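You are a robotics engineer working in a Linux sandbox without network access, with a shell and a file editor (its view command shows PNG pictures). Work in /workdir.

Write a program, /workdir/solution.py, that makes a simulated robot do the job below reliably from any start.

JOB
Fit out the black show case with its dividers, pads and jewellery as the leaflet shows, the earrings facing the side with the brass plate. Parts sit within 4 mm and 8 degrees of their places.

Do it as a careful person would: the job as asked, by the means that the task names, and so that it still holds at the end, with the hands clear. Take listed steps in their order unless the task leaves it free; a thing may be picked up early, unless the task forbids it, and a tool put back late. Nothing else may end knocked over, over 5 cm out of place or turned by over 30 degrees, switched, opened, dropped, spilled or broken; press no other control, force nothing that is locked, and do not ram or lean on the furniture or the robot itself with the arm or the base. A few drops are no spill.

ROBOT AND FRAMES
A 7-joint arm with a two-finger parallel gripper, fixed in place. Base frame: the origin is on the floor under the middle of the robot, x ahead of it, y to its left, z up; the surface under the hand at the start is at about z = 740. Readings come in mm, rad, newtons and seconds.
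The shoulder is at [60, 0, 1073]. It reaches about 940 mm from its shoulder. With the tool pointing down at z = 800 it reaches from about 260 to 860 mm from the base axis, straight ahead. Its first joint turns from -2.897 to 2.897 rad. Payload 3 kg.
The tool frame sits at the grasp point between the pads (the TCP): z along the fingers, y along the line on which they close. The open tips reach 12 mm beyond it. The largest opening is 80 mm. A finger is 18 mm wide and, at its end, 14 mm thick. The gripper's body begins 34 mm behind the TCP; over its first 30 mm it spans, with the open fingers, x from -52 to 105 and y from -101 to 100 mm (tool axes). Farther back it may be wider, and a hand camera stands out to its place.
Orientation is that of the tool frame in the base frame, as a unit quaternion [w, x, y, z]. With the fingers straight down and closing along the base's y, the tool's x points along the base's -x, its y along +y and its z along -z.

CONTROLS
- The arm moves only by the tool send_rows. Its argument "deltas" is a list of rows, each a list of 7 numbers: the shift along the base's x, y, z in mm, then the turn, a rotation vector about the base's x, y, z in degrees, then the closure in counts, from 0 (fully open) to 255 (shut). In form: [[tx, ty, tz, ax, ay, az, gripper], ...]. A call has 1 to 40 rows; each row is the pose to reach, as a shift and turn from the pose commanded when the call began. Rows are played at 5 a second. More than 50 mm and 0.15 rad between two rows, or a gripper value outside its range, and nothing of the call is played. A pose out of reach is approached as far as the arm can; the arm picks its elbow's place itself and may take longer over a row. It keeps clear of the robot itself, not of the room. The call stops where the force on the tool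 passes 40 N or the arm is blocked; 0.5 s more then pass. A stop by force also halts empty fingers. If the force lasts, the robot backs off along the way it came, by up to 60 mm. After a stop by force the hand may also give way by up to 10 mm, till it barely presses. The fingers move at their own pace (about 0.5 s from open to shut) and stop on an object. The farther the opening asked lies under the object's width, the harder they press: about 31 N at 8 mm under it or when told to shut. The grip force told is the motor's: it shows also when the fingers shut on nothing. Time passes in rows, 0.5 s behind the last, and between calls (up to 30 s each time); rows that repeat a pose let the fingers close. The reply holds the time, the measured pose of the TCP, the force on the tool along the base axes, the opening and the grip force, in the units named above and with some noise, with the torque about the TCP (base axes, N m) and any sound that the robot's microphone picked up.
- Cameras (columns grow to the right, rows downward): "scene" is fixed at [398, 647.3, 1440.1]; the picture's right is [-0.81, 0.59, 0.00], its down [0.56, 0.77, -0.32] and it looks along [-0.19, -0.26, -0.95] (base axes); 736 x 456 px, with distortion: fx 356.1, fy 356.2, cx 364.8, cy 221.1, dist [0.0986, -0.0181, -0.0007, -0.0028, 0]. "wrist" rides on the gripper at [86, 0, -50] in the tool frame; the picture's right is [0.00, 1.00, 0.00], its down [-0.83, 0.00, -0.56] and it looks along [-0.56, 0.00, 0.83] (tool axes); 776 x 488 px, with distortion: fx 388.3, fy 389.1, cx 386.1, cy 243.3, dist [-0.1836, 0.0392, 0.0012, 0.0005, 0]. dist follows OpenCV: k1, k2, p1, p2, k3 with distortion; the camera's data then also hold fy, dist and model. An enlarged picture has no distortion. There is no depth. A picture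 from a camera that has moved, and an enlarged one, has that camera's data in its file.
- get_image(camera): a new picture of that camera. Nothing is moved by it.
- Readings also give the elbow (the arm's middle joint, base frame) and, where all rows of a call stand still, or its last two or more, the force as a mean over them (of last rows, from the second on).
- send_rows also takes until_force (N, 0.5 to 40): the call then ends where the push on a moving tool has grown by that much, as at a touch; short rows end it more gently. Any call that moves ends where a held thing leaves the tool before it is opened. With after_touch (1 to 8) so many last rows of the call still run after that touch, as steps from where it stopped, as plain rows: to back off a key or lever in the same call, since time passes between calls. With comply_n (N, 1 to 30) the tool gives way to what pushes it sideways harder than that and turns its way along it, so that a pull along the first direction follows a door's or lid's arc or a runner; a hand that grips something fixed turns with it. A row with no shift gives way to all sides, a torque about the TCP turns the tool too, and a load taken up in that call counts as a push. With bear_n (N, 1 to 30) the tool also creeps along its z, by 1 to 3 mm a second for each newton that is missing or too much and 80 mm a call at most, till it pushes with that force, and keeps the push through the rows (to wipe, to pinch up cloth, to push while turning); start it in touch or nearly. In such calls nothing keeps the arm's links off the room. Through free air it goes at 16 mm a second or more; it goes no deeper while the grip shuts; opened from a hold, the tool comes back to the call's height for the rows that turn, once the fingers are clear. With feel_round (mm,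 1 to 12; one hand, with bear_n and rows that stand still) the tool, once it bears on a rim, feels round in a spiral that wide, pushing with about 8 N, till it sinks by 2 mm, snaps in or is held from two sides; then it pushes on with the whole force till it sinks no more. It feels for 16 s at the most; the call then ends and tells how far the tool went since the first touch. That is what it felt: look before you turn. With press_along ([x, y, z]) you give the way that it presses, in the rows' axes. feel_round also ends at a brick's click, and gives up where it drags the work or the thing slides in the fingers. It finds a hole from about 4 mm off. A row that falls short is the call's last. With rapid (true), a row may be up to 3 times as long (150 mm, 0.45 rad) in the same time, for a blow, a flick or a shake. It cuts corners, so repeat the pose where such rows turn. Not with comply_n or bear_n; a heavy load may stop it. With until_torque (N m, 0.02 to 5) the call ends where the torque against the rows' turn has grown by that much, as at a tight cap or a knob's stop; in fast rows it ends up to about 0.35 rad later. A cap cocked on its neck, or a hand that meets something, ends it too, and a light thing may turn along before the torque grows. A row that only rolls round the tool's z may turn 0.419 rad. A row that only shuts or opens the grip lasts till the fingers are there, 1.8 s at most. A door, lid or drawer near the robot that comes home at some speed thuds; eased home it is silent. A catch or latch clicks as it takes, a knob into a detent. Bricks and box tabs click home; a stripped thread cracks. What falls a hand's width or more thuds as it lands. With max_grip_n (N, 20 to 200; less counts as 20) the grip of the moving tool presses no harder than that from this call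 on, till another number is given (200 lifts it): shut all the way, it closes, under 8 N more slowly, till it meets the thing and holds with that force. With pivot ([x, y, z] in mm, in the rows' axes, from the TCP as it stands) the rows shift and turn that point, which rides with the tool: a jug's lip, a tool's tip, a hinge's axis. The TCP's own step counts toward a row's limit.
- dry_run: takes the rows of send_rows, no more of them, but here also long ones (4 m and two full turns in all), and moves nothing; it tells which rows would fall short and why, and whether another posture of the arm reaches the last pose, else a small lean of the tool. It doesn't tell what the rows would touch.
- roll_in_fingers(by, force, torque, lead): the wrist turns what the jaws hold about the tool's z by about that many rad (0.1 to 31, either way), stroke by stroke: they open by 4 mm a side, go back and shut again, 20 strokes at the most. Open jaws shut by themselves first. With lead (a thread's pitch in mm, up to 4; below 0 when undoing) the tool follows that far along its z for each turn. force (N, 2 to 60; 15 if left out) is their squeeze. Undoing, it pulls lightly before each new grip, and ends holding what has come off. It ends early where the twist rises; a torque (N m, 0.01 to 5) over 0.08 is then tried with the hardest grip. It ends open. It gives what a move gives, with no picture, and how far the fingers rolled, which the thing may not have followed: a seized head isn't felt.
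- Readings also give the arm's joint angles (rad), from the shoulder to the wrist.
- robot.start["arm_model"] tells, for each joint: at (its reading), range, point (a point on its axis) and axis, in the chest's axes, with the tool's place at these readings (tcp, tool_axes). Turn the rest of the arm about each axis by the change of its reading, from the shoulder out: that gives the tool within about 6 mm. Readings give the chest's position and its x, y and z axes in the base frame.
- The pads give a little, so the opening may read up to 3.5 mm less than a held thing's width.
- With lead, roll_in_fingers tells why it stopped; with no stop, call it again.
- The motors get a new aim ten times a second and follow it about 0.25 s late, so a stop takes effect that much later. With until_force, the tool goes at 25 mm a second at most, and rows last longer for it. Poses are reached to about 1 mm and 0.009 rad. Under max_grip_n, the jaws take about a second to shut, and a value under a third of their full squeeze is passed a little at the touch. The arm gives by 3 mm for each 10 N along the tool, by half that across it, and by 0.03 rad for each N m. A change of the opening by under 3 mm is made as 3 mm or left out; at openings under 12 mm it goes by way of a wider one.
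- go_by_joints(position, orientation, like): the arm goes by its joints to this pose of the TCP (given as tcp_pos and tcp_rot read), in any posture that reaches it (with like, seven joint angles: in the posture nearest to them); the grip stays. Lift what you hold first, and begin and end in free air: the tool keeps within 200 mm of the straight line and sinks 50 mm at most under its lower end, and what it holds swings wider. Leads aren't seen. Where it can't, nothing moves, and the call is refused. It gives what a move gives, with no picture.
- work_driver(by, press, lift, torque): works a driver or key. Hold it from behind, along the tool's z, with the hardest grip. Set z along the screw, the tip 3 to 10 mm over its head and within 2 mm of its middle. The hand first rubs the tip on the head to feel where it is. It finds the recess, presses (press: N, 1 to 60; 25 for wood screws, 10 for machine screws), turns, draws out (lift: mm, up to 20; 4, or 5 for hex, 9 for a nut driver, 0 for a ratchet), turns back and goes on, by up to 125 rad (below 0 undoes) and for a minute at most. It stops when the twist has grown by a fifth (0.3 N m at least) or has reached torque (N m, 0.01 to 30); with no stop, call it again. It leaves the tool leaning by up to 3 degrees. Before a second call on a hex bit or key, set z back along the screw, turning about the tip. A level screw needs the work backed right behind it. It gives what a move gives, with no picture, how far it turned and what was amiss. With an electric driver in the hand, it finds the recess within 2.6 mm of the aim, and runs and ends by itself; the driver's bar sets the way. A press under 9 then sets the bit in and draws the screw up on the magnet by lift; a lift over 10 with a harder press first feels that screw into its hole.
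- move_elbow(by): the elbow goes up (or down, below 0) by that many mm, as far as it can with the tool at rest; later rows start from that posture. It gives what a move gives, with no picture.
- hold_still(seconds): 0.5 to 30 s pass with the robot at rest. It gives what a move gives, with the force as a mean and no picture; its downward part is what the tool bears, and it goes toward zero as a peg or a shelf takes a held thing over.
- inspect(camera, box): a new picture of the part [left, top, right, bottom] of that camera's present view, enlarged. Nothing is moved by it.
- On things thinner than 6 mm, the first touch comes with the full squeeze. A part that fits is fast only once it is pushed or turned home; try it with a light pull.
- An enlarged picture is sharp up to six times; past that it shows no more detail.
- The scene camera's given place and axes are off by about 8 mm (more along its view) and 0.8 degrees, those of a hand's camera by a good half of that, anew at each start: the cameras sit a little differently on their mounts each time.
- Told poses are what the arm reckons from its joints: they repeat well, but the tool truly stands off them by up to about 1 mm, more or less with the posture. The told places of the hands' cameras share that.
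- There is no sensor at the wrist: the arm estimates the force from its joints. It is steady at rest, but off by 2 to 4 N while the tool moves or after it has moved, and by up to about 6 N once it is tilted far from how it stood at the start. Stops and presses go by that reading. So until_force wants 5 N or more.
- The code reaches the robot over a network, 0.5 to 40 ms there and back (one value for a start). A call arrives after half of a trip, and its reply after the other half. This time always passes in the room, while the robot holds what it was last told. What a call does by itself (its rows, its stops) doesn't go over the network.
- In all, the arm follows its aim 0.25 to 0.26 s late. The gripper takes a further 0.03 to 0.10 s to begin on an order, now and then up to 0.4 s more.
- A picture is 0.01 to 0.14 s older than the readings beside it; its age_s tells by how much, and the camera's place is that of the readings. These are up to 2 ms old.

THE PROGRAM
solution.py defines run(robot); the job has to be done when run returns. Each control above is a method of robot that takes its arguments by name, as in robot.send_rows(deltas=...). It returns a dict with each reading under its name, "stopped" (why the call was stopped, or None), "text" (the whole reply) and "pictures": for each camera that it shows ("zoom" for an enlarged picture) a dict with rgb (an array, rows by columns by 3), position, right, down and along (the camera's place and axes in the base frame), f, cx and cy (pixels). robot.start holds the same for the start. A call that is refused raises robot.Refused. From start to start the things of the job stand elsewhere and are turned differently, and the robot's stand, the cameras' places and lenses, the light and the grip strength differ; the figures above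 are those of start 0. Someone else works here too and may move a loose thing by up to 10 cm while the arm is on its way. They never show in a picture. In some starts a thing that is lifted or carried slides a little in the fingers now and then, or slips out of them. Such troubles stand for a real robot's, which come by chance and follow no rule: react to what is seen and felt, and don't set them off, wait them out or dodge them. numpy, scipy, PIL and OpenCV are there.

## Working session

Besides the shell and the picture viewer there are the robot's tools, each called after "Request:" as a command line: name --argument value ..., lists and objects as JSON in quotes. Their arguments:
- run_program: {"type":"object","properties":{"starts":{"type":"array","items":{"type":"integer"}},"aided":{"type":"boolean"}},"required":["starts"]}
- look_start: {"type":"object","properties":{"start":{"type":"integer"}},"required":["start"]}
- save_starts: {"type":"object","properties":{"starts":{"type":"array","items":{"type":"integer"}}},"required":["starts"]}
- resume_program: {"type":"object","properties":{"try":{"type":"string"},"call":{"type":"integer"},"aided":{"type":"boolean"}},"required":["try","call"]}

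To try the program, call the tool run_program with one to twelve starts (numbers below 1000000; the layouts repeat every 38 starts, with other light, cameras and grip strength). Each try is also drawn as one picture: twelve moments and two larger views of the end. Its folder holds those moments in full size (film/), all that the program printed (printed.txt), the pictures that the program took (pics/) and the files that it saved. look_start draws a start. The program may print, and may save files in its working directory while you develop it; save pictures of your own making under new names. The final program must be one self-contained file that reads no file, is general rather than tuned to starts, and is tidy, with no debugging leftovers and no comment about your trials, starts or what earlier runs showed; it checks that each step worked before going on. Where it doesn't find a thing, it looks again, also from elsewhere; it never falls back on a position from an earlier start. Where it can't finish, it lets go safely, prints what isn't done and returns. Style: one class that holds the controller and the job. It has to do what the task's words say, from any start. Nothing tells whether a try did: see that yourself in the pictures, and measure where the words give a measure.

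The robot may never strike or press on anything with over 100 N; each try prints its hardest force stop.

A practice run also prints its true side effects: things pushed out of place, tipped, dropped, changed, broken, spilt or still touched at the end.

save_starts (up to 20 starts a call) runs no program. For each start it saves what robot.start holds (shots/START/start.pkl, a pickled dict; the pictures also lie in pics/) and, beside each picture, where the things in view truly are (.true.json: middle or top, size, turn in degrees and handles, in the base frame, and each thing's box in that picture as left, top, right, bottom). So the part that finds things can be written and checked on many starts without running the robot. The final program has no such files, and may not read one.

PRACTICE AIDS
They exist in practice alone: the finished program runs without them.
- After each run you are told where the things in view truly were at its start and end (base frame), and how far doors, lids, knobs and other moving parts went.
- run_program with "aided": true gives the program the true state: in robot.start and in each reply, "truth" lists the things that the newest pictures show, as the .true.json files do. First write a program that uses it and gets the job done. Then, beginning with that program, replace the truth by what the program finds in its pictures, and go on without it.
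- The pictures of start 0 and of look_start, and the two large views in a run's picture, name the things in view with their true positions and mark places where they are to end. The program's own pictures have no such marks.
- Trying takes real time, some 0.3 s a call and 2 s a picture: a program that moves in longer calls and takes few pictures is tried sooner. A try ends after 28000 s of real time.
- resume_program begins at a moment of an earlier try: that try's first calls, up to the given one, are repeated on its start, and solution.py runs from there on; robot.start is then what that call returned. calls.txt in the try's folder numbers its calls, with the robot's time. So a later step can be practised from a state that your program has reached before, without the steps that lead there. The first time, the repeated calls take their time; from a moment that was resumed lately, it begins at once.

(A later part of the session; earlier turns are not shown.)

View /workdir/w/m.png

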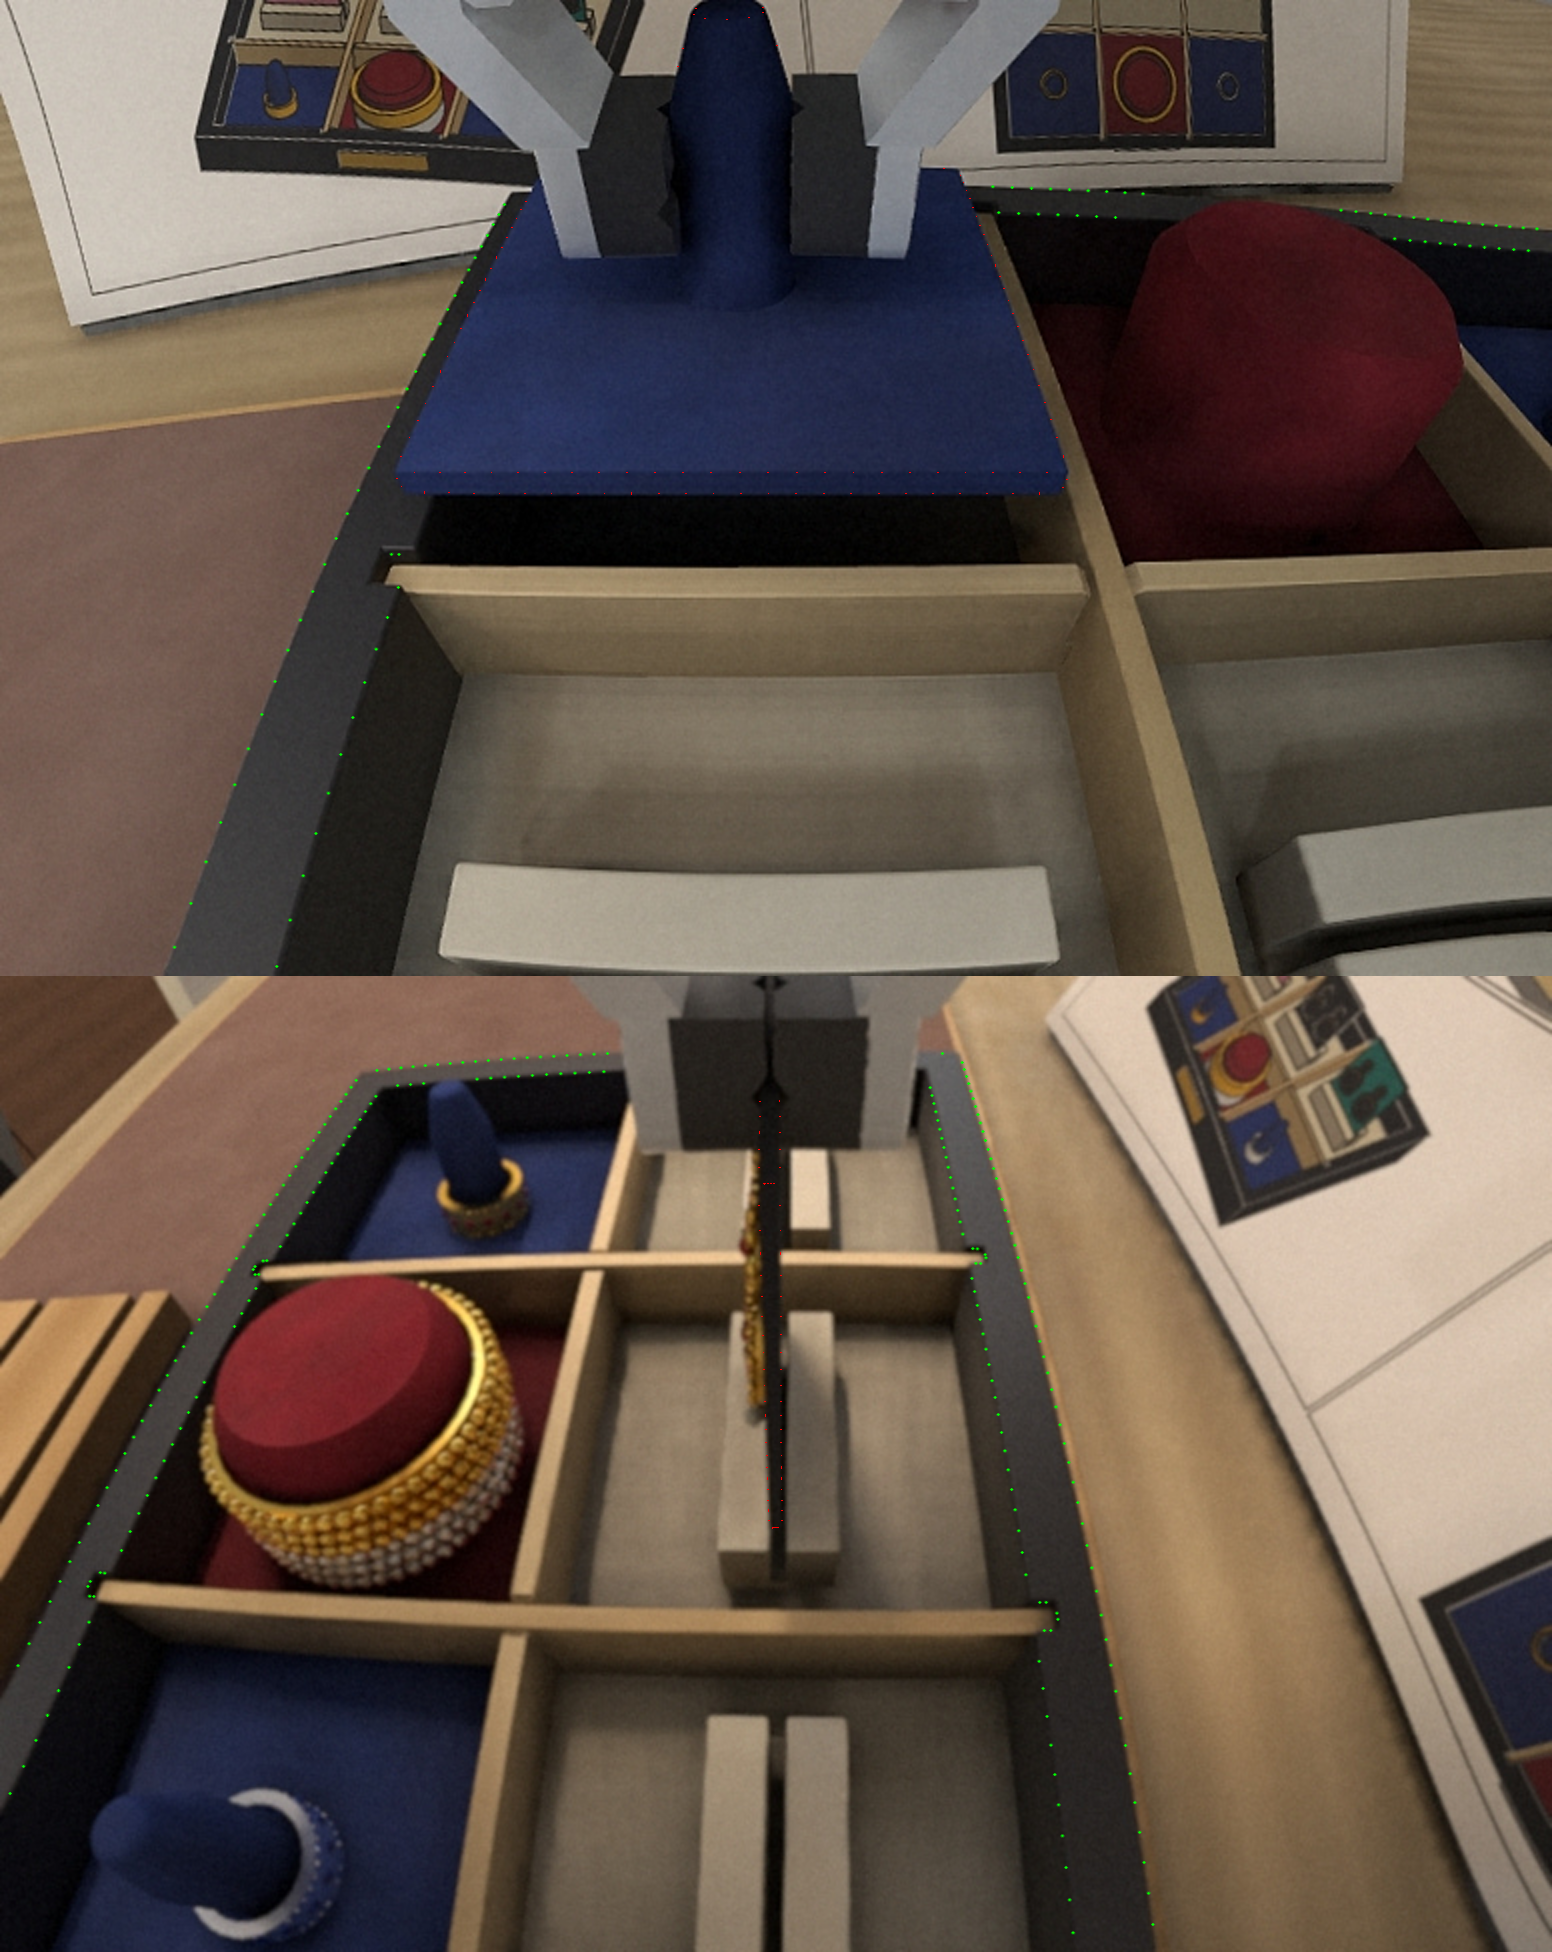

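```bash
cd /workdir; wc -l src/*.py w/*.py; cat src/a_geometry.py
```

```text
   376 src/a_geometry.py
   259 src/b_vision.py
   179 src/c_arm.py
   290 src/d_find.py
   326 src/e_job.py
  1430 w/_all.py
    42 w/base.py
    11 w/build.py
    31 w/cal.py
    37 w/collect.py
    75 w/dev.py
    10 w/ed.py
    21 w/geo.py
    54 w/geo2.py
    23 w/geo3.py
    82 w/lib.py
     7 w/main.py
    33 w/main_s.py
    13 w/main_x.py
    13 w/mont.py
     4 w/show.py
    10 w/t1.py
     7 w/t10.py
    21 w/t11.py
     7 w/t12.py
    12 w/t13.py
    16 w/t14.py
    10 w/t15.py
    17 w/t16.py
    10 w/t17.py
    11 w/t18.py
    21 w/t19.py
    12 w/t2.py
    17 w/t20.py
    17 w/t21.py
    11 w/t22.py
    23 w/t3.py
    21 w/t4.py
    34 w/t5.py
    35 w/t6.py
    11 w/t7.py
    20 w/t8.py
    33 w/t9.py
     7 w/tr.py
    70 w/v0.py
    19 w/world.py
  3788 total
"""Fits out the black show case with dividers, pads and jewellery as its leaflet shows.

The parts are found with the hand camera, first by colour and outline and then by fitting the
edges of their shapes. A held part and its place are measured in one picture just before the
part goes in. Lengths are in mm and angles in rad; a pose is a 4 x 4 matrix.
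"""
from itertools import product
from types import SimpleNamespace

import cv2
import numpy as np
from scipy.ndimage import gaussian_filter1d
from scipy.optimize import least_squares
from scipy.spatial.transform import Rotation

DEG = np.pi / 180
UP = np.array([0.0, 0.0, 1.0])
TOOL_DOWN = np.diag([-1.0, 1.0, -1.0])


# ---------------------------------------------------------------- poses

def turn(vector):
    return Rotation.from_rotvec(vector).as_matrix()


def turn_vector(matrix):
    return Rotation.from_matrix(matrix[:3, :3]).as_rotvec()


def pose_of(position=(0, 0, 0), axes=np.eye(3)):
    pose = np.eye(4)
    pose[:3, :3], pose[:3, 3] = axes, position
    return pose


def flat(x, y, z, yaw=0.0):
    return pose_of((x, y, z), turn(UP * yaw))


def twist(six):
    return pose_of(six[:3], turn(six[3:6]))


def inverse(pose):
    return pose_of(-pose[:3, :3].T @ pose[:3, 3], pose[:3, :3].T)


def carry(pose, points):
    return np.asarray(points, float) @ pose[:3, :3].T + pose[:3, 3]


def shifted(pose, shift):
    return pose_of(pose[:3, 3] + shift, pose[:3, :3])


def heading(vector):
    return np.arctan2(vector[1], vector[0])


def tilt_of(pose):
    return np.arccos(np.clip(pose[2, 2], -1, 1))


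def levelled(pose):
    return flat(*pose[:3, 3], heading(pose[:3, 0]))


def unit(vectors):
    return vectors / (np.linalg.norm(vectors, axis=-1, keepdims=True) + 1e-12)


def swing(start, end):
    """The rotation vector of the shortest turn from one direction to another."""
    axis = np.cross(start, end)
    return unit(axis) * np.arctan2(np.linalg.norm(axis), np.dot(start, end))


def tool_axes(yaw, lean=0.0):
    """Fingers down with the camera looking towards yaw; a lean swings the tips that way."""
    return turn(UP * yaw) @ turn([0, -lean, 0]) @ TOOL_DOWN


# ---------------------------------------------------------------- shapes
# A solid is a row [normal, offset] for each of its faces. An edge sample is a row of its
# point, its tangent and the normals of the two faces that meet there.

def box(low, high):
    return np.c_[np.vstack([np.eye(3), -np.eye(3)]), np.r_[high, -np.array(low, float)]]


def prism(radius, bottom, top):
    angles = np.arange(12) * np.pi / 6
    walls = np.c_[np.cos(angles), np.sin(angles), np.zeros(12), np.full(12, radius)]
    return np.vstack([walls, [0, 0, 1, top], [0, 0, -1, -bottom]])


def line(start, end, normal, other, spacing=4.0):
    start, end = np.array(start, float), np.array(end, float)
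    count = max(2, round(np.linalg.norm(end - start) / spacing))
    steps = (np.arange(count)[:, None] + 0.5) / count
    return np.c_[start + (end - start) * steps,
                 np.tile(np.r_[unit(end - start), normal, other], (count, 1))]


def box_edges(low, high, spacing=4.0, foot=True):
    corners, edges = np.array([low, high], float), []
    for along, first, second in product(range(3), (0, 1), (0, 1)):
        a, b = [axis for axis in range(3) if axis != along]
        if b == 2 and second == 0 and not foot:
            continue
        start, end = corners[0].copy(), corners[1].copy()
        start[a] = end[a] = corners[first, a]
        start[b] = end[b] = corners[second, b]
        trim = (end - start) * 0.08 if end[along] - start[along] < 12 else unit(end - start)
        edges.append(line(start + trim, end - trim, np.eye(3)[a] * (2 * first - 1),
                          np.eye(3)[b] * (2 * second - 1), spacing))
    return np.vstack(edges)


def rectangle(half_x, half_y, frame, spacing):
    """The edges of a rectangle that is drawn on the frame's plane."""
    corners = carry(frame, [(x * half_x, y * half_y, 0) for x, y in ((-1, -1), (1, -1), (1, 1), (-1, 1))])
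    return np.vstack([line(corners[k - 1], corners[k], frame[:3, 2], frame[:3, 2], spacing) for k in range(4)])


def circle(radius, z, normal, other, count=36):
    """Normals are given as (outward, upward)."""
    angles = np.arange(count) * 2 * np.pi / count
    out = np.c_[np.cos(angles), np.sin(angles), np.zeros(count)]
    return np.c_[out * radius + UP * z, np.cross(UP, out),
                 out * normal[0] + UP * normal[1], out * other[0] + UP * other[1]]


def cone_outline(cone, eye):
    """The two lines along which a cone (radius, z, radius, z) is seen to end."""
    r0, z0, r1, z1 = cone
    reach = (r0 + (r1 - r0) * (eye[2] - z0) / (z1 - z0)) / max(np.hypot(*eye[:2]), 1e-6)
    edges = [np.zeros((0, 12))]
    for side in (1, -1) if abs(reach) < 0.9 else ():
        angle = heading(eye) + side * np.arccos(reach)
        out = np.array([np.cos(angle), np.sin(angle), 0])
        edges.append(line(out * r0 + UP * z0, out * r1 + UP * z1, unit(eye), unit(eye), 2.5))
    return np.vstack(edges)


def shape(kind, half, height, solids, edges, cones=(), turns=1, outline=None, bore=0.0):
    """The origin is under the middle of the foot.

    turns counts the yaws that look alike (0 for a band); the outline is what shows from above.
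    """
    outline = rectangle(*half, flat(0, 0, height), 3) if outline is None else outline
    return SimpleNamespace(kind=kind, half=np.array(half, float), height=height, solids=solids,
                           edges=np.vstack(edges), cones=cones, turns=turns, outline=outline, bore=bore)


def case_shape():
    (x, y), (a, b), top = CASE_OUTER, CASE_INNER, CASE_HEIGHT
    solids, edges = [box((-x, -y, 0), (x, y, CASE_FLOOR))], []
    slots = [(s * a, 0, (s, 0, 0)) for s in (1, -1)]
    slots += [(q * PITCH / 2, s * b, (0, s, 0)) for s, q in product((1, -1), repeat=2)]
    for s in (1, -1):
        solids += [box((min(s * a, s * x), -y, 0), (max(s * a, s * x), y, top)),
                   box((-x, min(s * b, s * y), 0), (x, max(s * b, s * y), top))]
        edges += [line((3 - x, s * y, top), (x - 3, s * y, top), UP, UP),
                  line((s * x, 3 - y, top), (s * x, y - 3, top), UP, UP)]
        for u, v in ((3 - a, -45), (-35, 35), (45, a - 3)):
            edges.append(line((u, s * b, top), (v, s * b, top), (0, -s, 0), (0, -s, 0)))
        for u, v in ((3 - b, -5), (5, b - 3)):
            edges.append(line((s * a, u, top), (s * a, v, top), (-s, 0, 0), (-s, 0, 0)))
    for u, v, out in slots:
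        mouth, out = np.array([u, v, top]), np.array(out, float)
        side = np.cross(UP, out)
        edges.append(line(mouth + 3.9 * out - side, mouth + 3.9 * out + side, UP, UP))
        edges += [line(mouth + s * side + out, mouth + s * side + 3 * out, UP, UP)
                  for s in (2.3, -2.3)]
    return shape("case", CASE_OUTER, top, solids, edges, turns=2)


def divider_shape(kind, half, notches):
    low, high = (-half, -2, 0), (half, 2, DIVIDER_HEIGHT)
    edges = box_edges(low, high, 3.0)
    for x in notches:
        edges = edges[np.abs(edges[:, 0] - x) > 4.5]
    ends = [line((s * half, -1.2, high[2]), (s * half, 1.2, high[2]), UP, (s, 0, 0), 0.4)
            for s in (1, -1)]
    return shape(kind, (half, 2), DIVIDER_HEIGHT, [box(low, high)], [edges, *ends], turns=2)


def pad_shape(kind, height, solids, edges, cones=(), turns=4):
    low, high = (-PAD_HALF, -PAD_HALF, 2.0), (PAD_HALF, PAD_HALF, PAD_TOP)
    return shape(kind, (PAD_HALF, PAD_HALF), height, [box(low, high), *solids],
                 [box_edges(low, high, 3.0), *edges], cones, turns,
                 rectangle(PAD_HALF, PAD_HALF, flat(0, 0, PAD_TOP), 3))


def cream_shape():
    bars = [((-27, a, PAD_TOP), (27, b, 19)) for a, b in ((1.42, 9.95), (-9.95, -1.42))]
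    return pad_shape("cream", 19, [box(*bar) for bar in bars],
                     [box_edges(*bar, 3.0, foot=False) for bar in bars], turns=2)


def band_shape(kind, inner, lip, outer, height):
    top = [circle(lip, height, (0, 1), (0, 1)), circle(inner, height, (0, 1), (0, 1))]
    foot = [circle(inner, 0, (-1, 0), (-1, 0))] + [circle(outer, 0, (1, 0), (1, 0))] * (lip == outer)
    return shape(kind, (outer, outer), height, [prism(outer, 0, height)], top + foot, turns=0,
                 outline=np.vstack(top), bore=inner)


def card_shape():
    """The earrings hang on the side of -y."""
    low, high = (-25, -1, 0), (25, 1, 64)
    ends = [line((s * 25, -0.6, z), (s * 25, 0.6, z), UP * (z - 1) / 63, (s, 0, 0), 0.3)
            for s, z in product((1, -1), (0, 64))]
    return shape("card", (25, 1), 64, [box(low, high)], [box_edges(low, high, 3.0), *ends])


def slab_shape(kind, half_x, half_y, height):
    low, high = (-half_x, -half_y, 0), (half_x, half_y, height)
    return shape(kind, (half_x, half_y), height, [box(low, high)], [box_edges(low, high, foot=False)], turns=2)


def card_holder_shape():
    bars = [((-124.8, a, 0), (124.8, b, 14)) for a, b in ((1.5, 18), (-18, -1.5))]
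    return shape("card holder", (124.8, 18), 14, [box(*bar) for bar in bars],
                 [box_edges(*bar) for bar in bars], turns=2)


def board_shape():
    cloth = rectangle(415.8, 165.8, flat(0, 0, BOARD_HEIGHT), 8)
    return shape("board", (420, 170), BOARD_HEIGHT, [box((-420, -170, 0), (420, 170, BOARD_HEIGHT))],
                 [cloth], turns=2, outline=cloth)


def leaflet_shape():
    sheet = pose_of((0, 0, 136), turn([60 * DEG, 0, 0]))
    wedge = np.vstack([box((-212, -80, 0), (212, 110, 268)), [*sheet[:3, 2], sheet[:3, 2] @ sheet[:3, 3]]])
    return shape("leaflet", (210, 80), 268, [wedge],
                 [rectangle(210, 150.5, sheet, 10), rectangle(49, 33.5, sheet @ flat(100.7, -104.5, 0), 5)])


CASE_OUTER, CASE_INNER, CASE_HEIGHT, CASE_FLOOR = (128.85, 88.85), (117.95, 77.95), 30.0, 6.0
PITCH, DIVIDER_HEIGHT, PAD_HALF, PAD_TOP = 80.0, 22.0, 37.33, 5.4
TABLE_Z, BOARD_HEIGHT = 740.0, 9.0

CASE = case_shape()
LONG = divider_shape("long", 121.35, (-PITCH / 2, PITCH / 2))
SHORT = divider_shape("short", 81.4, ())
CREAM = cream_shape()
BLUE = pad_shape("blue", 41.5, [prism(7.6, PAD_TOP, 31), prism(5.5, 31, 41.5)],
                 [circle(4.05, 41.5, (0, 1), (0, 1), 10)], [(7.6, 8, 7.6, 30), (7.25, 32, 4.4, 40.5)])
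RED = pad_shape("red", 38.3, [prism(23.9, PAD_TOP, 33.2), prism(21, 33.2, 38.3)],
                [circle(23.9, 33.2, (0.7, 0.7), (1, 0)), circle(19.9, 38.3, (0, 1), (0, 1))],
                [(23.9, 8, 23.9, 32)])
RING = band_shape("ring", 8.8, 11.1, 11.1, 8.8)
BANGLE = band_shape("bangle", 25.3, 27.1, 29.3, 11.8)
CARD = card_shape()
DIVIDER_HOLDER = slab_shape("divider holder", 55, 47, 12)
CARD_HOLDER = card_holder_shape()
BOARD = board_shape()
LEAFLET = leaflet_shape()


def alike(form, pose, other):
    """The pose that shows the shape as this one does and is turned most like the other."""
    yaw = heading((inverse(pose) @ other)[:3, 0])
    pitch = 2 * np.pi / (form.turns or 3600)
    return pose @ flat(0, 0, 0, round(yaw / pitch) * pitch)


def placed(solid, pose, grow=0.0):
    normals = solid[:, :3] @ pose[:3, :3].T
    return np.c_[normals, solid[:, 3] + normals @ pose[:3, 3] + grow]



def gap(points, solids):
    """How far the points stay outside of all the solids; below zero where one is inside."""
    return min(((points @ s[:, :3].T - s[:, 3]).max(1).min() for s in solids), default=np.inf)


def hidden(eye, points, solids):
    """Which points have one of the solids between them and the eye."""
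    rays, covered = points - eye, np.zeros(len(points), bool)
    for solid in solids:
        rate = rays @ solid[:, :3].T + 1e-9
        at = (solid[:, 3] - solid[:, :3] @ eye) / rate
        enter = np.where(rate < 0, at, 0).max(1)
        covered |= (enter < np.where(rate > 0, at, 1).min(1)) & (enter < 1)
    return covered


# ---------------------------------------------------------------- the hand, in the tool's axes

def finger_boxes(opening):
    boxes = []
    for x, thick, back, front in ((9, 14.5, -9, 12), (10, 22, -22, -9), (12, 30, -36, -22)):
        near, far = opening / 2, opening / 2 + thick
        boxes += [((-x, near, back), (x, far, front)), ((-x, -far, back), (x, -near, front))]
    return boxes


def skin(low, high, spacing):
    """Points all over the outside of a box."""
    grid = np.meshgrid(*[np.linspace(a, b, int((b - a) / spacing) + 2) for a, b in zip(low, high)])
    points = np.stack(grid, -1).reshape(-1, 3)
    return points[((points == low) | (points == high)).any(1)]


HAND_BODY = np.vstack([skin((-52, -101, -110), (52, 101, -34), 12),
                       skin((52, -45, -110), (105, 45, -34), 12),
                       skin((-70, -70, -280), (70, 70, -110), 35)])
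LEANS = np.array([0, 8, -8, 16, -16, 24, -24, 32, -32, 40, -40]) * DEG


def finger_points(opening):
    return np.vstack([skin(low, high, 3.5 if high[2] > 0 else 6) for low, high in finger_boxes(opening)])


def grips(yaws, width, tips, offsets=(0,), stiffness=1.0, drop=0.0):
    """Ways to hold a shape: poses of the tool in its axes, with the fingertips down to a height."""
    found = []
    for yaw, offset, lean in product(yaws, offsets, LEANS):
        axes = tool_axes(yaw * DEG, lean)
        touch = carry(flat(0, 0, 0, yaw * DEG), (-offset, 0, tips + 4 * np.cos(lean) + 9 * abs(np.sin(lean))))
        found.append(SimpleNamespace(pose=pose_of(touch - 8 * axes[:, 2], axes), width=width, drop=drop,
                                     cost=stiffness * (lean / (16 * DEG)) ** 2 + drop / 3))
    return found


# Dividers are held off their middle, so that the camera sees their near end. Round the ends of
# a cream pad's bars the fingers don't fit into its cell, so it is let go a little above its seat.
ALL_ROUND = range(0, 360, 15)
GRIPS = {
    "long": grips((0, 180), 4, 10, (52,), 3),
    "short": grips((0, 180), 4, 10, (15,), 3),
    "cream": grips((0, 180), 19.9, 7.5) + grips((90, 270), 54, 11, drop=14),
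    "blue": grips(ALL_ROUND, 15.2, 13),
    "red": grips(ALL_ROUND, 47.8, 20),
    "bangle": grips(ALL_ROUND, 57, 4, stiffness=3),
    "ring": grips(ALL_ROUND, 22.2, 1.8, stiffness=3),
    "card": grips((0, 180), 2, 55),
    "card holder": grips((0, 180), 36, 3, range(-105, 106, 15)),
}


# ---------------------------------------------------------------- the leaflet's steps

def step(form, colour, x, y, z, mouth, yaw=0.0, drop=0.0, play=0.35):
    """A part's seat in the case's axes; the brass plate is at -y.

    The part meets what guides it mouth above its seat, and is let go drop above it.
    """
    return SimpleNamespace(form=form, colour=colour, seat=flat(x, y, CASE_FLOOR + z, yaw),
                           mouth=mouth, drop=drop, play=play)


RIM = CASE_HEIGHT - CASE_FLOOR
STEPS = (
    step(LONG, "pale wood", 0, 0, 0, RIM, play=0.27),
    *[step(SHORT, "pale wood", x, 0, 0, RIM, 90 * DEG, play=0.27) for x in (-40, 40)],
    *[step(CREAM, "cream", x, 40, 0, RIM) for x in (-80, 0, 80)],
    step(BLUE, "blue", -80, -40, 0, RIM),
    step(RED, "red", 0, -40, 0, RIM),
    step(BLUE, "blue", 80, -40, 0, RIM),
    step(BANGLE, "silver", 0, -40, PAD_TOP, RED.height - PAD_TOP, drop=14.5, play=0.7),
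    step(RING, "gold", -80, -40, PAD_TOP, BLUE.height - PAD_TOP, drop=2, play=0.4),
    step(BANGLE, "gold", 0, -40, PAD_TOP + 12, RED.height - PAD_TOP - 12, drop=2.5, play=0.7),
    step(RING, "silver", 80, -40, PAD_TOP, BLUE.height - PAD_TOP, drop=2, play=0.4),
    *[step(CARD, colour, x, 40, PAD_TOP, CREAM.height - PAD_TOP, play=0.25)
      for colour, x in (("black", 0), ("teal", 80), ("pink", -80))],
)

# Where the camera is aimed to see the whole board, given from the case as the robot sees it.
SURVEY = ((0, -100), (290, -100), (-290, -100))
WIDER_SURVEY = ((420, 30), (140, -190), (-140, -190), (-420, 30), (0, 20))
```

```bash
cd /workdir; cat src/b_vision.py
```

```text
# ---------------------------------------------------------------- pictures and edge fits

# The logarithms of red / green and green / blue, each with its span, and the range of green.
COLOURS = {
    "cloth": ((0.27, 0.1), (0.15, 0.1), (0, 1.1)),
    "cream": ((0.07, 0.11), (0.12, 0.13), (0.42, 1.1)),
    "blue": ((-0.15, 0.25), (-0.5, 0.28), (0, 1.1)),
    "red": ((1.05, 0.45), (-0.15, 0.28), (0, 1.1)),
    "wood": ((0.3, 0.13), (0.46, 0.16), (0, 1.1)),
    "pale wood": ((0.14, 0.16), (0.3, 0.14), (0.4, 1.1)),
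    "brass": ((0.4, 0.25), (0.85, 0.65), (0, 1.1)),
    "gold": ((0.25, 0.35), (1.1, 0.75), (0, 1.1)),
    "silver": ((0.05, 0.12), (0.03, 0.12), (0.2, 1.1)),
    "pink": ((0.45, 0.25), (-0.12, 0.17), (0, 1.1)),
    "black": ((0.06, 0.13), (0.02, 0.12), (0, 0.42)),
    "teal": ((-0.87, 0.5), (0.06, 0.25), (0, 1.1)),
}


def project(view, points):
    """Pixels of points given in the camera's axes."""
    depth = np.maximum(points[..., 2], 1)
    x, y = points[..., 0] / depth, points[..., 1] / depth
    k1, k2, p1, p2, k3 = view.dist
    r = np.minimum(x * x + y * y, 3)
    gain = 1 + r * (k1 + r * (k2 + r * k3))
    return np.stack([x * gain + 2 * p1 * x * y + p2 * (r + 2 * x * x),
                     y * gain + p1 * (r + 2 * y * y) + 2 * p2 * x * y], -1) * view.focal + view.centre


def sample(image, pixels, kind=cv2.INTER_LINEAR):
    pixels = pixels.astype(np.float32)
    return cv2.remap(image, pixels[..., 0], pixels[..., 1], kind, borderMode=cv2.BORDER_REPLICATE)


def in_sight(view, points, blockers=(), border=4):
    """Which points of the base frame lie in the picture with nothing in front of them."""
    local = carry(inverse(view.camera), points)
    pixels, size = project(view, local), np.array(view.image.shape[1::-1])
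    seen = (local[:, 2] > 15) & ((pixels > border) & (pixels < size - border)).all(1)
    seen[seen] = ~hidden(view.camera[:3, 3], points[seen], [*view.fingers, *blockers])
    return seen


def visible_edges(view, form, pose, blockers):
    eye = carry(inverse(pose), view.camera[:3, 3])
    edges = np.vstack([form.edges, *[cone_outline(cone, eye) for cone in form.cones]])
    towards = unit(eye - edges[:, :3])
    away, facing = np.sort([(edges[:, 6:9] * towards).sum(1), (edges[:, 9:] * towards).sum(1)], 0)
    # An edge shows as part of the outline, or between two faces that are both well in view.
    seen = ((away < 0) & (facing > 0) | (away > 0.15)) & (np.abs((edges[:, 3:6] * towards).sum(1)) < 0.985)
    if form.bore:
        at_top = edges[:, :2] + towards[:, :2] * (form.height - edges[:, 2:3]) / towards[:, 2:]
        seen &= (np.hypot(*edges[:, :2].T) > form.bore + 0.1) | (np.hypot(*at_top.T) < form.bore + 0.01)
    edges, own = edges[seen], [placed(solid, pose, -0.5) for solid in form.solids if not form.bore]
    return edges[in_sight(view, carry(pose, edges[:, :3]), [*own, *blockers])]


def find_edges(view, to_camera, edges, reach):
    """Seeks a step in colour up to reach pixels across each sample.

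    Returns where it is, which way it runs, how clear it is and how long the sample shows.
    """
    pixels = project(view, carry(to_camera, edges[:, :3]))
    ahead = project(view, carry(to_camera, edges[:, :3] + 0.1 * edges[:, 3:6])) - pixels
    along = unit(ahead)
    across = np.c_[-along[:, 1], along[:, 0]]
    offsets = np.arange(-reach - 3, reach + 3.1, 0.5)
    rays = pixels[:, None] + across[:, None] * offsets[:, None]
    profile = np.mean([sample(view.image, rays + k * along[:, None], cv2.INTER_CUBIC)
                       for k in (-2, -1, 0, 1, 2)], 0)
    slope = 2 * gaussian_filter1d(profile, 1.6, axis=1, order=1)
    size = np.linalg.norm(slope, axis=2)
    contrast = np.linalg.norm(slope / (gaussian_filter1d(profile, 3, axis=1) + 0.06), axis=2)
    peaks = (size[:, 1:-1] > size[:, :-2]) & (size[:, 1:-1] >= size[:, 2:])
    merit = peaks * (np.abs(offsets[1:-1]) <= reach) * np.minimum(contrast[:, 1:-1], 0.25)
    merit *= np.exp(-(offsets[1:-1] / reach) ** 2)
    rows, best = np.arange(len(edges)), merit.argmax(1) + 1
    before, at, after = size[rows, best - 1], size[rows, best], size[rows, best + 1]
    offset = offsets[best] + np.clip(0.25 * (before - after) / (before - 2 * at + after - 1e-9), -1, 1)
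    clear = np.clip((contrast[rows, best] - 0.03) / 0.08, 0, 1) * (merit.max(1) > 0)
    return pixels + across * offset[:, None], across, clear, np.linalg.norm(ahead, axis=1)


def fit_edges(views, samples, model, spread, reaches, start=0.0):
    """Finds the numbers x, expected within spread of zero, that lay the samples on the edges seen.

    model(x) gives the shape's pose in each view's camera, samples(x) its visible samples there.
    Returns x and the share of the samples that lie on an edge.
    """
    spread, x, support = np.array(spread, float), np.zeros(len(spread)) + start, 0.0
    for reach in reaches:
        sets = samples(x)
        if sum(len(edges) for edges in sets) < 12:
            return x, 0.0
        found = [find_edges(view, to_camera, edges, reach) if len(edges) else None
                 for view, to_camera, edges in zip(views, model(x), sets)]

        def misses(numbers):
            return np.concatenate([((project(view, carry(to_camera, edges[:, :3])) - hit[0]) * hit[1]).sum(1)
                                   for view, to_camera, edges, hit in zip(views, model(numbers), sets, found)
                                   if hit])

        clear, length = (np.concatenate([hit[k] for hit in found if hit]) for k in (2, 3))
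        clear, miss = clear * length / length.mean(), misses(x)
        slopes = np.array([(misses(x + nudge) - miss) * 1e3 for nudge in np.diag(spread) * 1e-3]).T
        step = np.zeros(len(x))
        for _ in range(6):
            weight = clear / (1 + ((miss + slopes @ step) / (0.3 * reach)) ** 2) ** 2 * 4 / reach
            step = -np.linalg.solve(slopes.T @ (slopes * weight[:, None]) + np.eye(len(x)),
                                    slopes.T @ (weight * miss) + x / spread)
        x = x + step * spread
        support = np.mean(clear * np.exp(-((miss + slopes @ step) / 1.2) ** 2))
    return x, support


def fit_pose(views, form, pose, spread, reaches, blockers=(), pivot=None, start=0.0):
    """Fits a shape near a pose; spread holds for shifts along and turns about the pivot's axes."""
    pivot = pose @ flat(0, 0, form.height / 2) if pivot is None else pivot
    rest, eyes = inverse(pivot) @ pose, [inverse(view.camera) for view in views]

    def moved(x):
        return pivot @ twist(x) @ rest

    x, support = fit_edges(views, lambda x: [visible_edges(v, form, moved(x), blockers) for v in views],
                           lambda x: [eye @ moved(x) for eye in eyes], spread, reaches, start)
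    return moved(x), support


def edge_field(colours, blur=0.0):
    """The edges of a picture as vectors of twice their angle, up to one long."""
    colours = cv2.GaussianBlur(colours, (0, 0), blur) if blur else colours
    dx, dy = (cv2.Sobel(np.log(colours + 0.06), -1, *order) / 8 for order in ((1, 0), (0, 1)))
    field = np.dstack([(dx * dx - dy * dy).sum(2), 2 * (dx * dy).sum(2)])
    return -field / ((dx * dx + dy * dy).sum(2) + 0.07 ** 2)[..., None]


def best_fit(views, form, starts, spread, reaches, blockers=(), pivot=None, draws=2000):
    """Rates many poses scattered round the starts, fits the most likely ones and keeps the best."""
    nudges = np.random.default_rng(0).uniform(-1.4, 1.4, (draws, 6)) * spread
    turns, fits = Rotation.from_rotvec(nudges[:, 3:]).as_matrix(), []
    fields = [cv2.GaussianBlur(view.field, (0, 0), reaches[0] / 4) for view in views]
    for start in starts:
        about, rating = start @ flat(0, 0, form.height / 2) if pivot is None else pivot, np.zeros(draws)
        for view, field in zip(views, fields):
            edges = visible_edges(view, form, start, blockers)
            edges = edges[::len(edges) // 150 + 1]
            if len(edges):
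                ends = carry(inverse(about) @ start, np.vstack([edges[:, :3], edges[:, :3] + edges[:, 3:6]]))
                ends = ends @ turns.transpose(0, 2, 1) + nudges[:, None, :3]
                pixels, ahead = np.split(project(view, carry(inverse(view.camera) @ about, ends)), 2, 1)
                (u, v), found = unit(ahead - pixels).transpose(2, 0, 1), sample(field, pixels)
                agreement = found[..., 0] * (u * u - v * v) + found[..., 1] * 2 * u * v
                rating += agreement @ np.linalg.norm(ahead - pixels, axis=2).mean(0)
        fits += [fit_pose(views, form, start, spread, reaches, blockers, pivot, nudge)
                 for nudge in (0.0, *nudges[np.argsort(-rating)[:5]])]
    return max(fits, key=lambda fit: fit[1])


def plan_view(view, z, step, blockers=()):
    """The picture laid out on a level plane: its colours, its edges and where it is known."""
    eye, along = view.camera[:3, 3], view.camera[:3, 2]
    distance = (z - eye[2]) / min(along[2], -0.6)
    frame = flat(*(eye + along * distance)[:2], z, heading(view.camera[:3, 0]))
    half = np.array([1.15, 0.8]) * distance
    u, v = np.meshgrid(*[np.arange(-h, h, step) for h in half])
    points = carry(frame, np.stack([u, v, 0 * u], -1))
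    known = in_sight(view, points[::3, ::3].reshape(-1, 3), blockers).reshape(u[::3, ::3].shape)
    known = np.repeat(np.repeat(known, 3, 0), 3, 1)[:u.shape[0], :u.shape[1]].astype(np.float32)
    smooth = cv2.GaussianBlur(view.image, (0, 0), 0.4 + 100 * step / distance)
    colours = sample(smooth, project(view, carry(inverse(view.camera), points)))
    return SimpleNamespace(colours=colours, field=edge_field(colours) * known[..., None], known=known,
                           corner=frame @ flat(*-half, 0))


def search(view, form, floor, colour, count, blockers=()):
    """The most likely places of a shape that stands on a level floor, as (score, pose).

    A place scores for edges along the shape's outline, and for the colour just within it only.
    """
    size = np.hypot(*form.half)
    step = 0.33 * np.sqrt(size)
    edges = form.outline
    plan = plan_view(view, floor + edges[0, 2], step, blockers)
    paint = (tint(plan.colours, colour) * plan.known).astype(np.float32) if colour else 0 * plan.known
    layers, reach = (*plan.field.transpose(2, 0, 1), plan.known, paint), int(size / step) + 5
    best, best_yaw = np.full(paint.shape, -9, np.float32), np.zeros(paint.shape)
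    for yaw in np.arange(0, 2 * np.pi / form.turns, 1.6 * step / size) if form.turns else [0.0]:
        points, tangents = edges[:, :3] @ turn(UP * yaw).T / step, edges[:, 3:6] @ turn(UP * yaw).T
        angles, inward = 2 * heading(tangents.T), 2.2 * np.cross(UP, tangents)
        kernels = np.zeros((4, 2 * reach + 1, 2 * reach + 1), np.float32)
        for layer, offset, weights in ((0, 0, np.cos(angles)), (1, 0, np.sin(angles)), (2, 0, 1),
                                       (3, inward, 1), (3, -inward, -1)):
            cells = np.round(points + offset).astype(int) + reach
            np.add.at(kernels[layer], (cells[:, 1], cells[:, 0]), weights / len(edges))
        cosine, sine, seen, painted = (cv2.filter2D(layer, -1, kernel, borderType=cv2.BORDER_CONSTANT)
                                       for layer, kernel in zip(layers, kernels))
        score = (cosine + sine + painted) / np.maximum(seen, 0.8)
        best_yaw[score > best] = yaw
        best = np.maximum(best, score)
    found = []
    for _ in range(count):
        row, column = np.unravel_index(best.argmax(), best.shape)
        yaw = best_yaw[row, column]
        found.append((best[row, column], plan.corner @ flat(column * step, row * step, -edges[0, 2], yaw)))
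        taken = cv2.boxPoints(((float(column), float(row)), tuple((2 * form.half + 10) / step), yaw / DEG))
        cv2.fillConvexPoly(best, taken.astype(np.int32), -9)
    return found


def tint(colours, name):
    """How well the colours, given as red, green and blue, match the named one: from 0 to 1."""
    red, green, blue = np.moveaxis(np.log(colours + 0.02), -1, 0)
    (warm, warm_span), (yellow, yellow_span), (darkest, lightest) = COLOURS[name]
    match = np.exp(-((red - green - warm) / warm_span) ** 4 - ((green - blue - yellow) / yellow_span) ** 4)
    return match * (colours[..., 1] >= darkest) * (colours[..., 1] <= lightest)


def colours_at(views, points, blockers=()):
    """The colours that the views show at points of the base frame, one row for each sight."""
    colours = [sample(view.image, project(view, carry(inverse(view.camera), points))[None])[0]
               [in_sight(view, points, blockers)] for view in views]
    return np.vstack([np.zeros((0, 3)), *colours])


def find_case(view, guesses=(), blockers=()):
    """The pose of the case in a picture and how well its edges fit there."""
    places = search(view, CASE, TABLE_Z + BOARD_HEIGHT, "black", 2, blockers)
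    return best_fit([view], CASE, [*guesses, *[pose for _, pose in places]], (10, 10, 9, 0.01, 0.01, 0.025),
                    (6, 4, 3, 2), blockers, draws=4000)


def calibrate(views, sightings, mount):
    """Fits the camera's place on the hand and the level pose of the case that the views show.

    The sightings are the poses of the case in the first of the views.
    """
    spread = np.array([6, 6, 6, 0.008, 0.008, 0.008, 15, 15, 8, 0.05])
    case = levelled(sightings[0])
    rim = CASE.edges[::12, :3]
    marks = [project(view, carry(inverse(view.camera) @ alike(CASE, pose, case), rim))
             for view, pose in zip(views, sightings)]

    def model(x):
        return [inverse(view.tool @ mount @ twist(x[:6])) @ case @ flat(*x[6:]) for view in views]

    def misses(x):
        return np.r_[x / spread, np.ravel([project(view, carry(to_camera, rim)) - mark
                                           for view, to_camera, mark in zip(views, model(x), marks)]) / 3]

    x = least_squares(misses, np.zeros(10), x_scale=spread, loss="soft_l1").x
    mount, case = mount @ twist(x[:6]), case @ flat(*x[6:])
    for view in views:
        view.camera = view.tool @ mount
    edges = [visible_edges(view, CASE, case, ()) for view in views]
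    x, support = fit_edges(views, lambda _: edges, model, spread, (6, 4, 3, 2))
    return mount @ twist(x[:6]), case @ flat(*x[6:]), support
```

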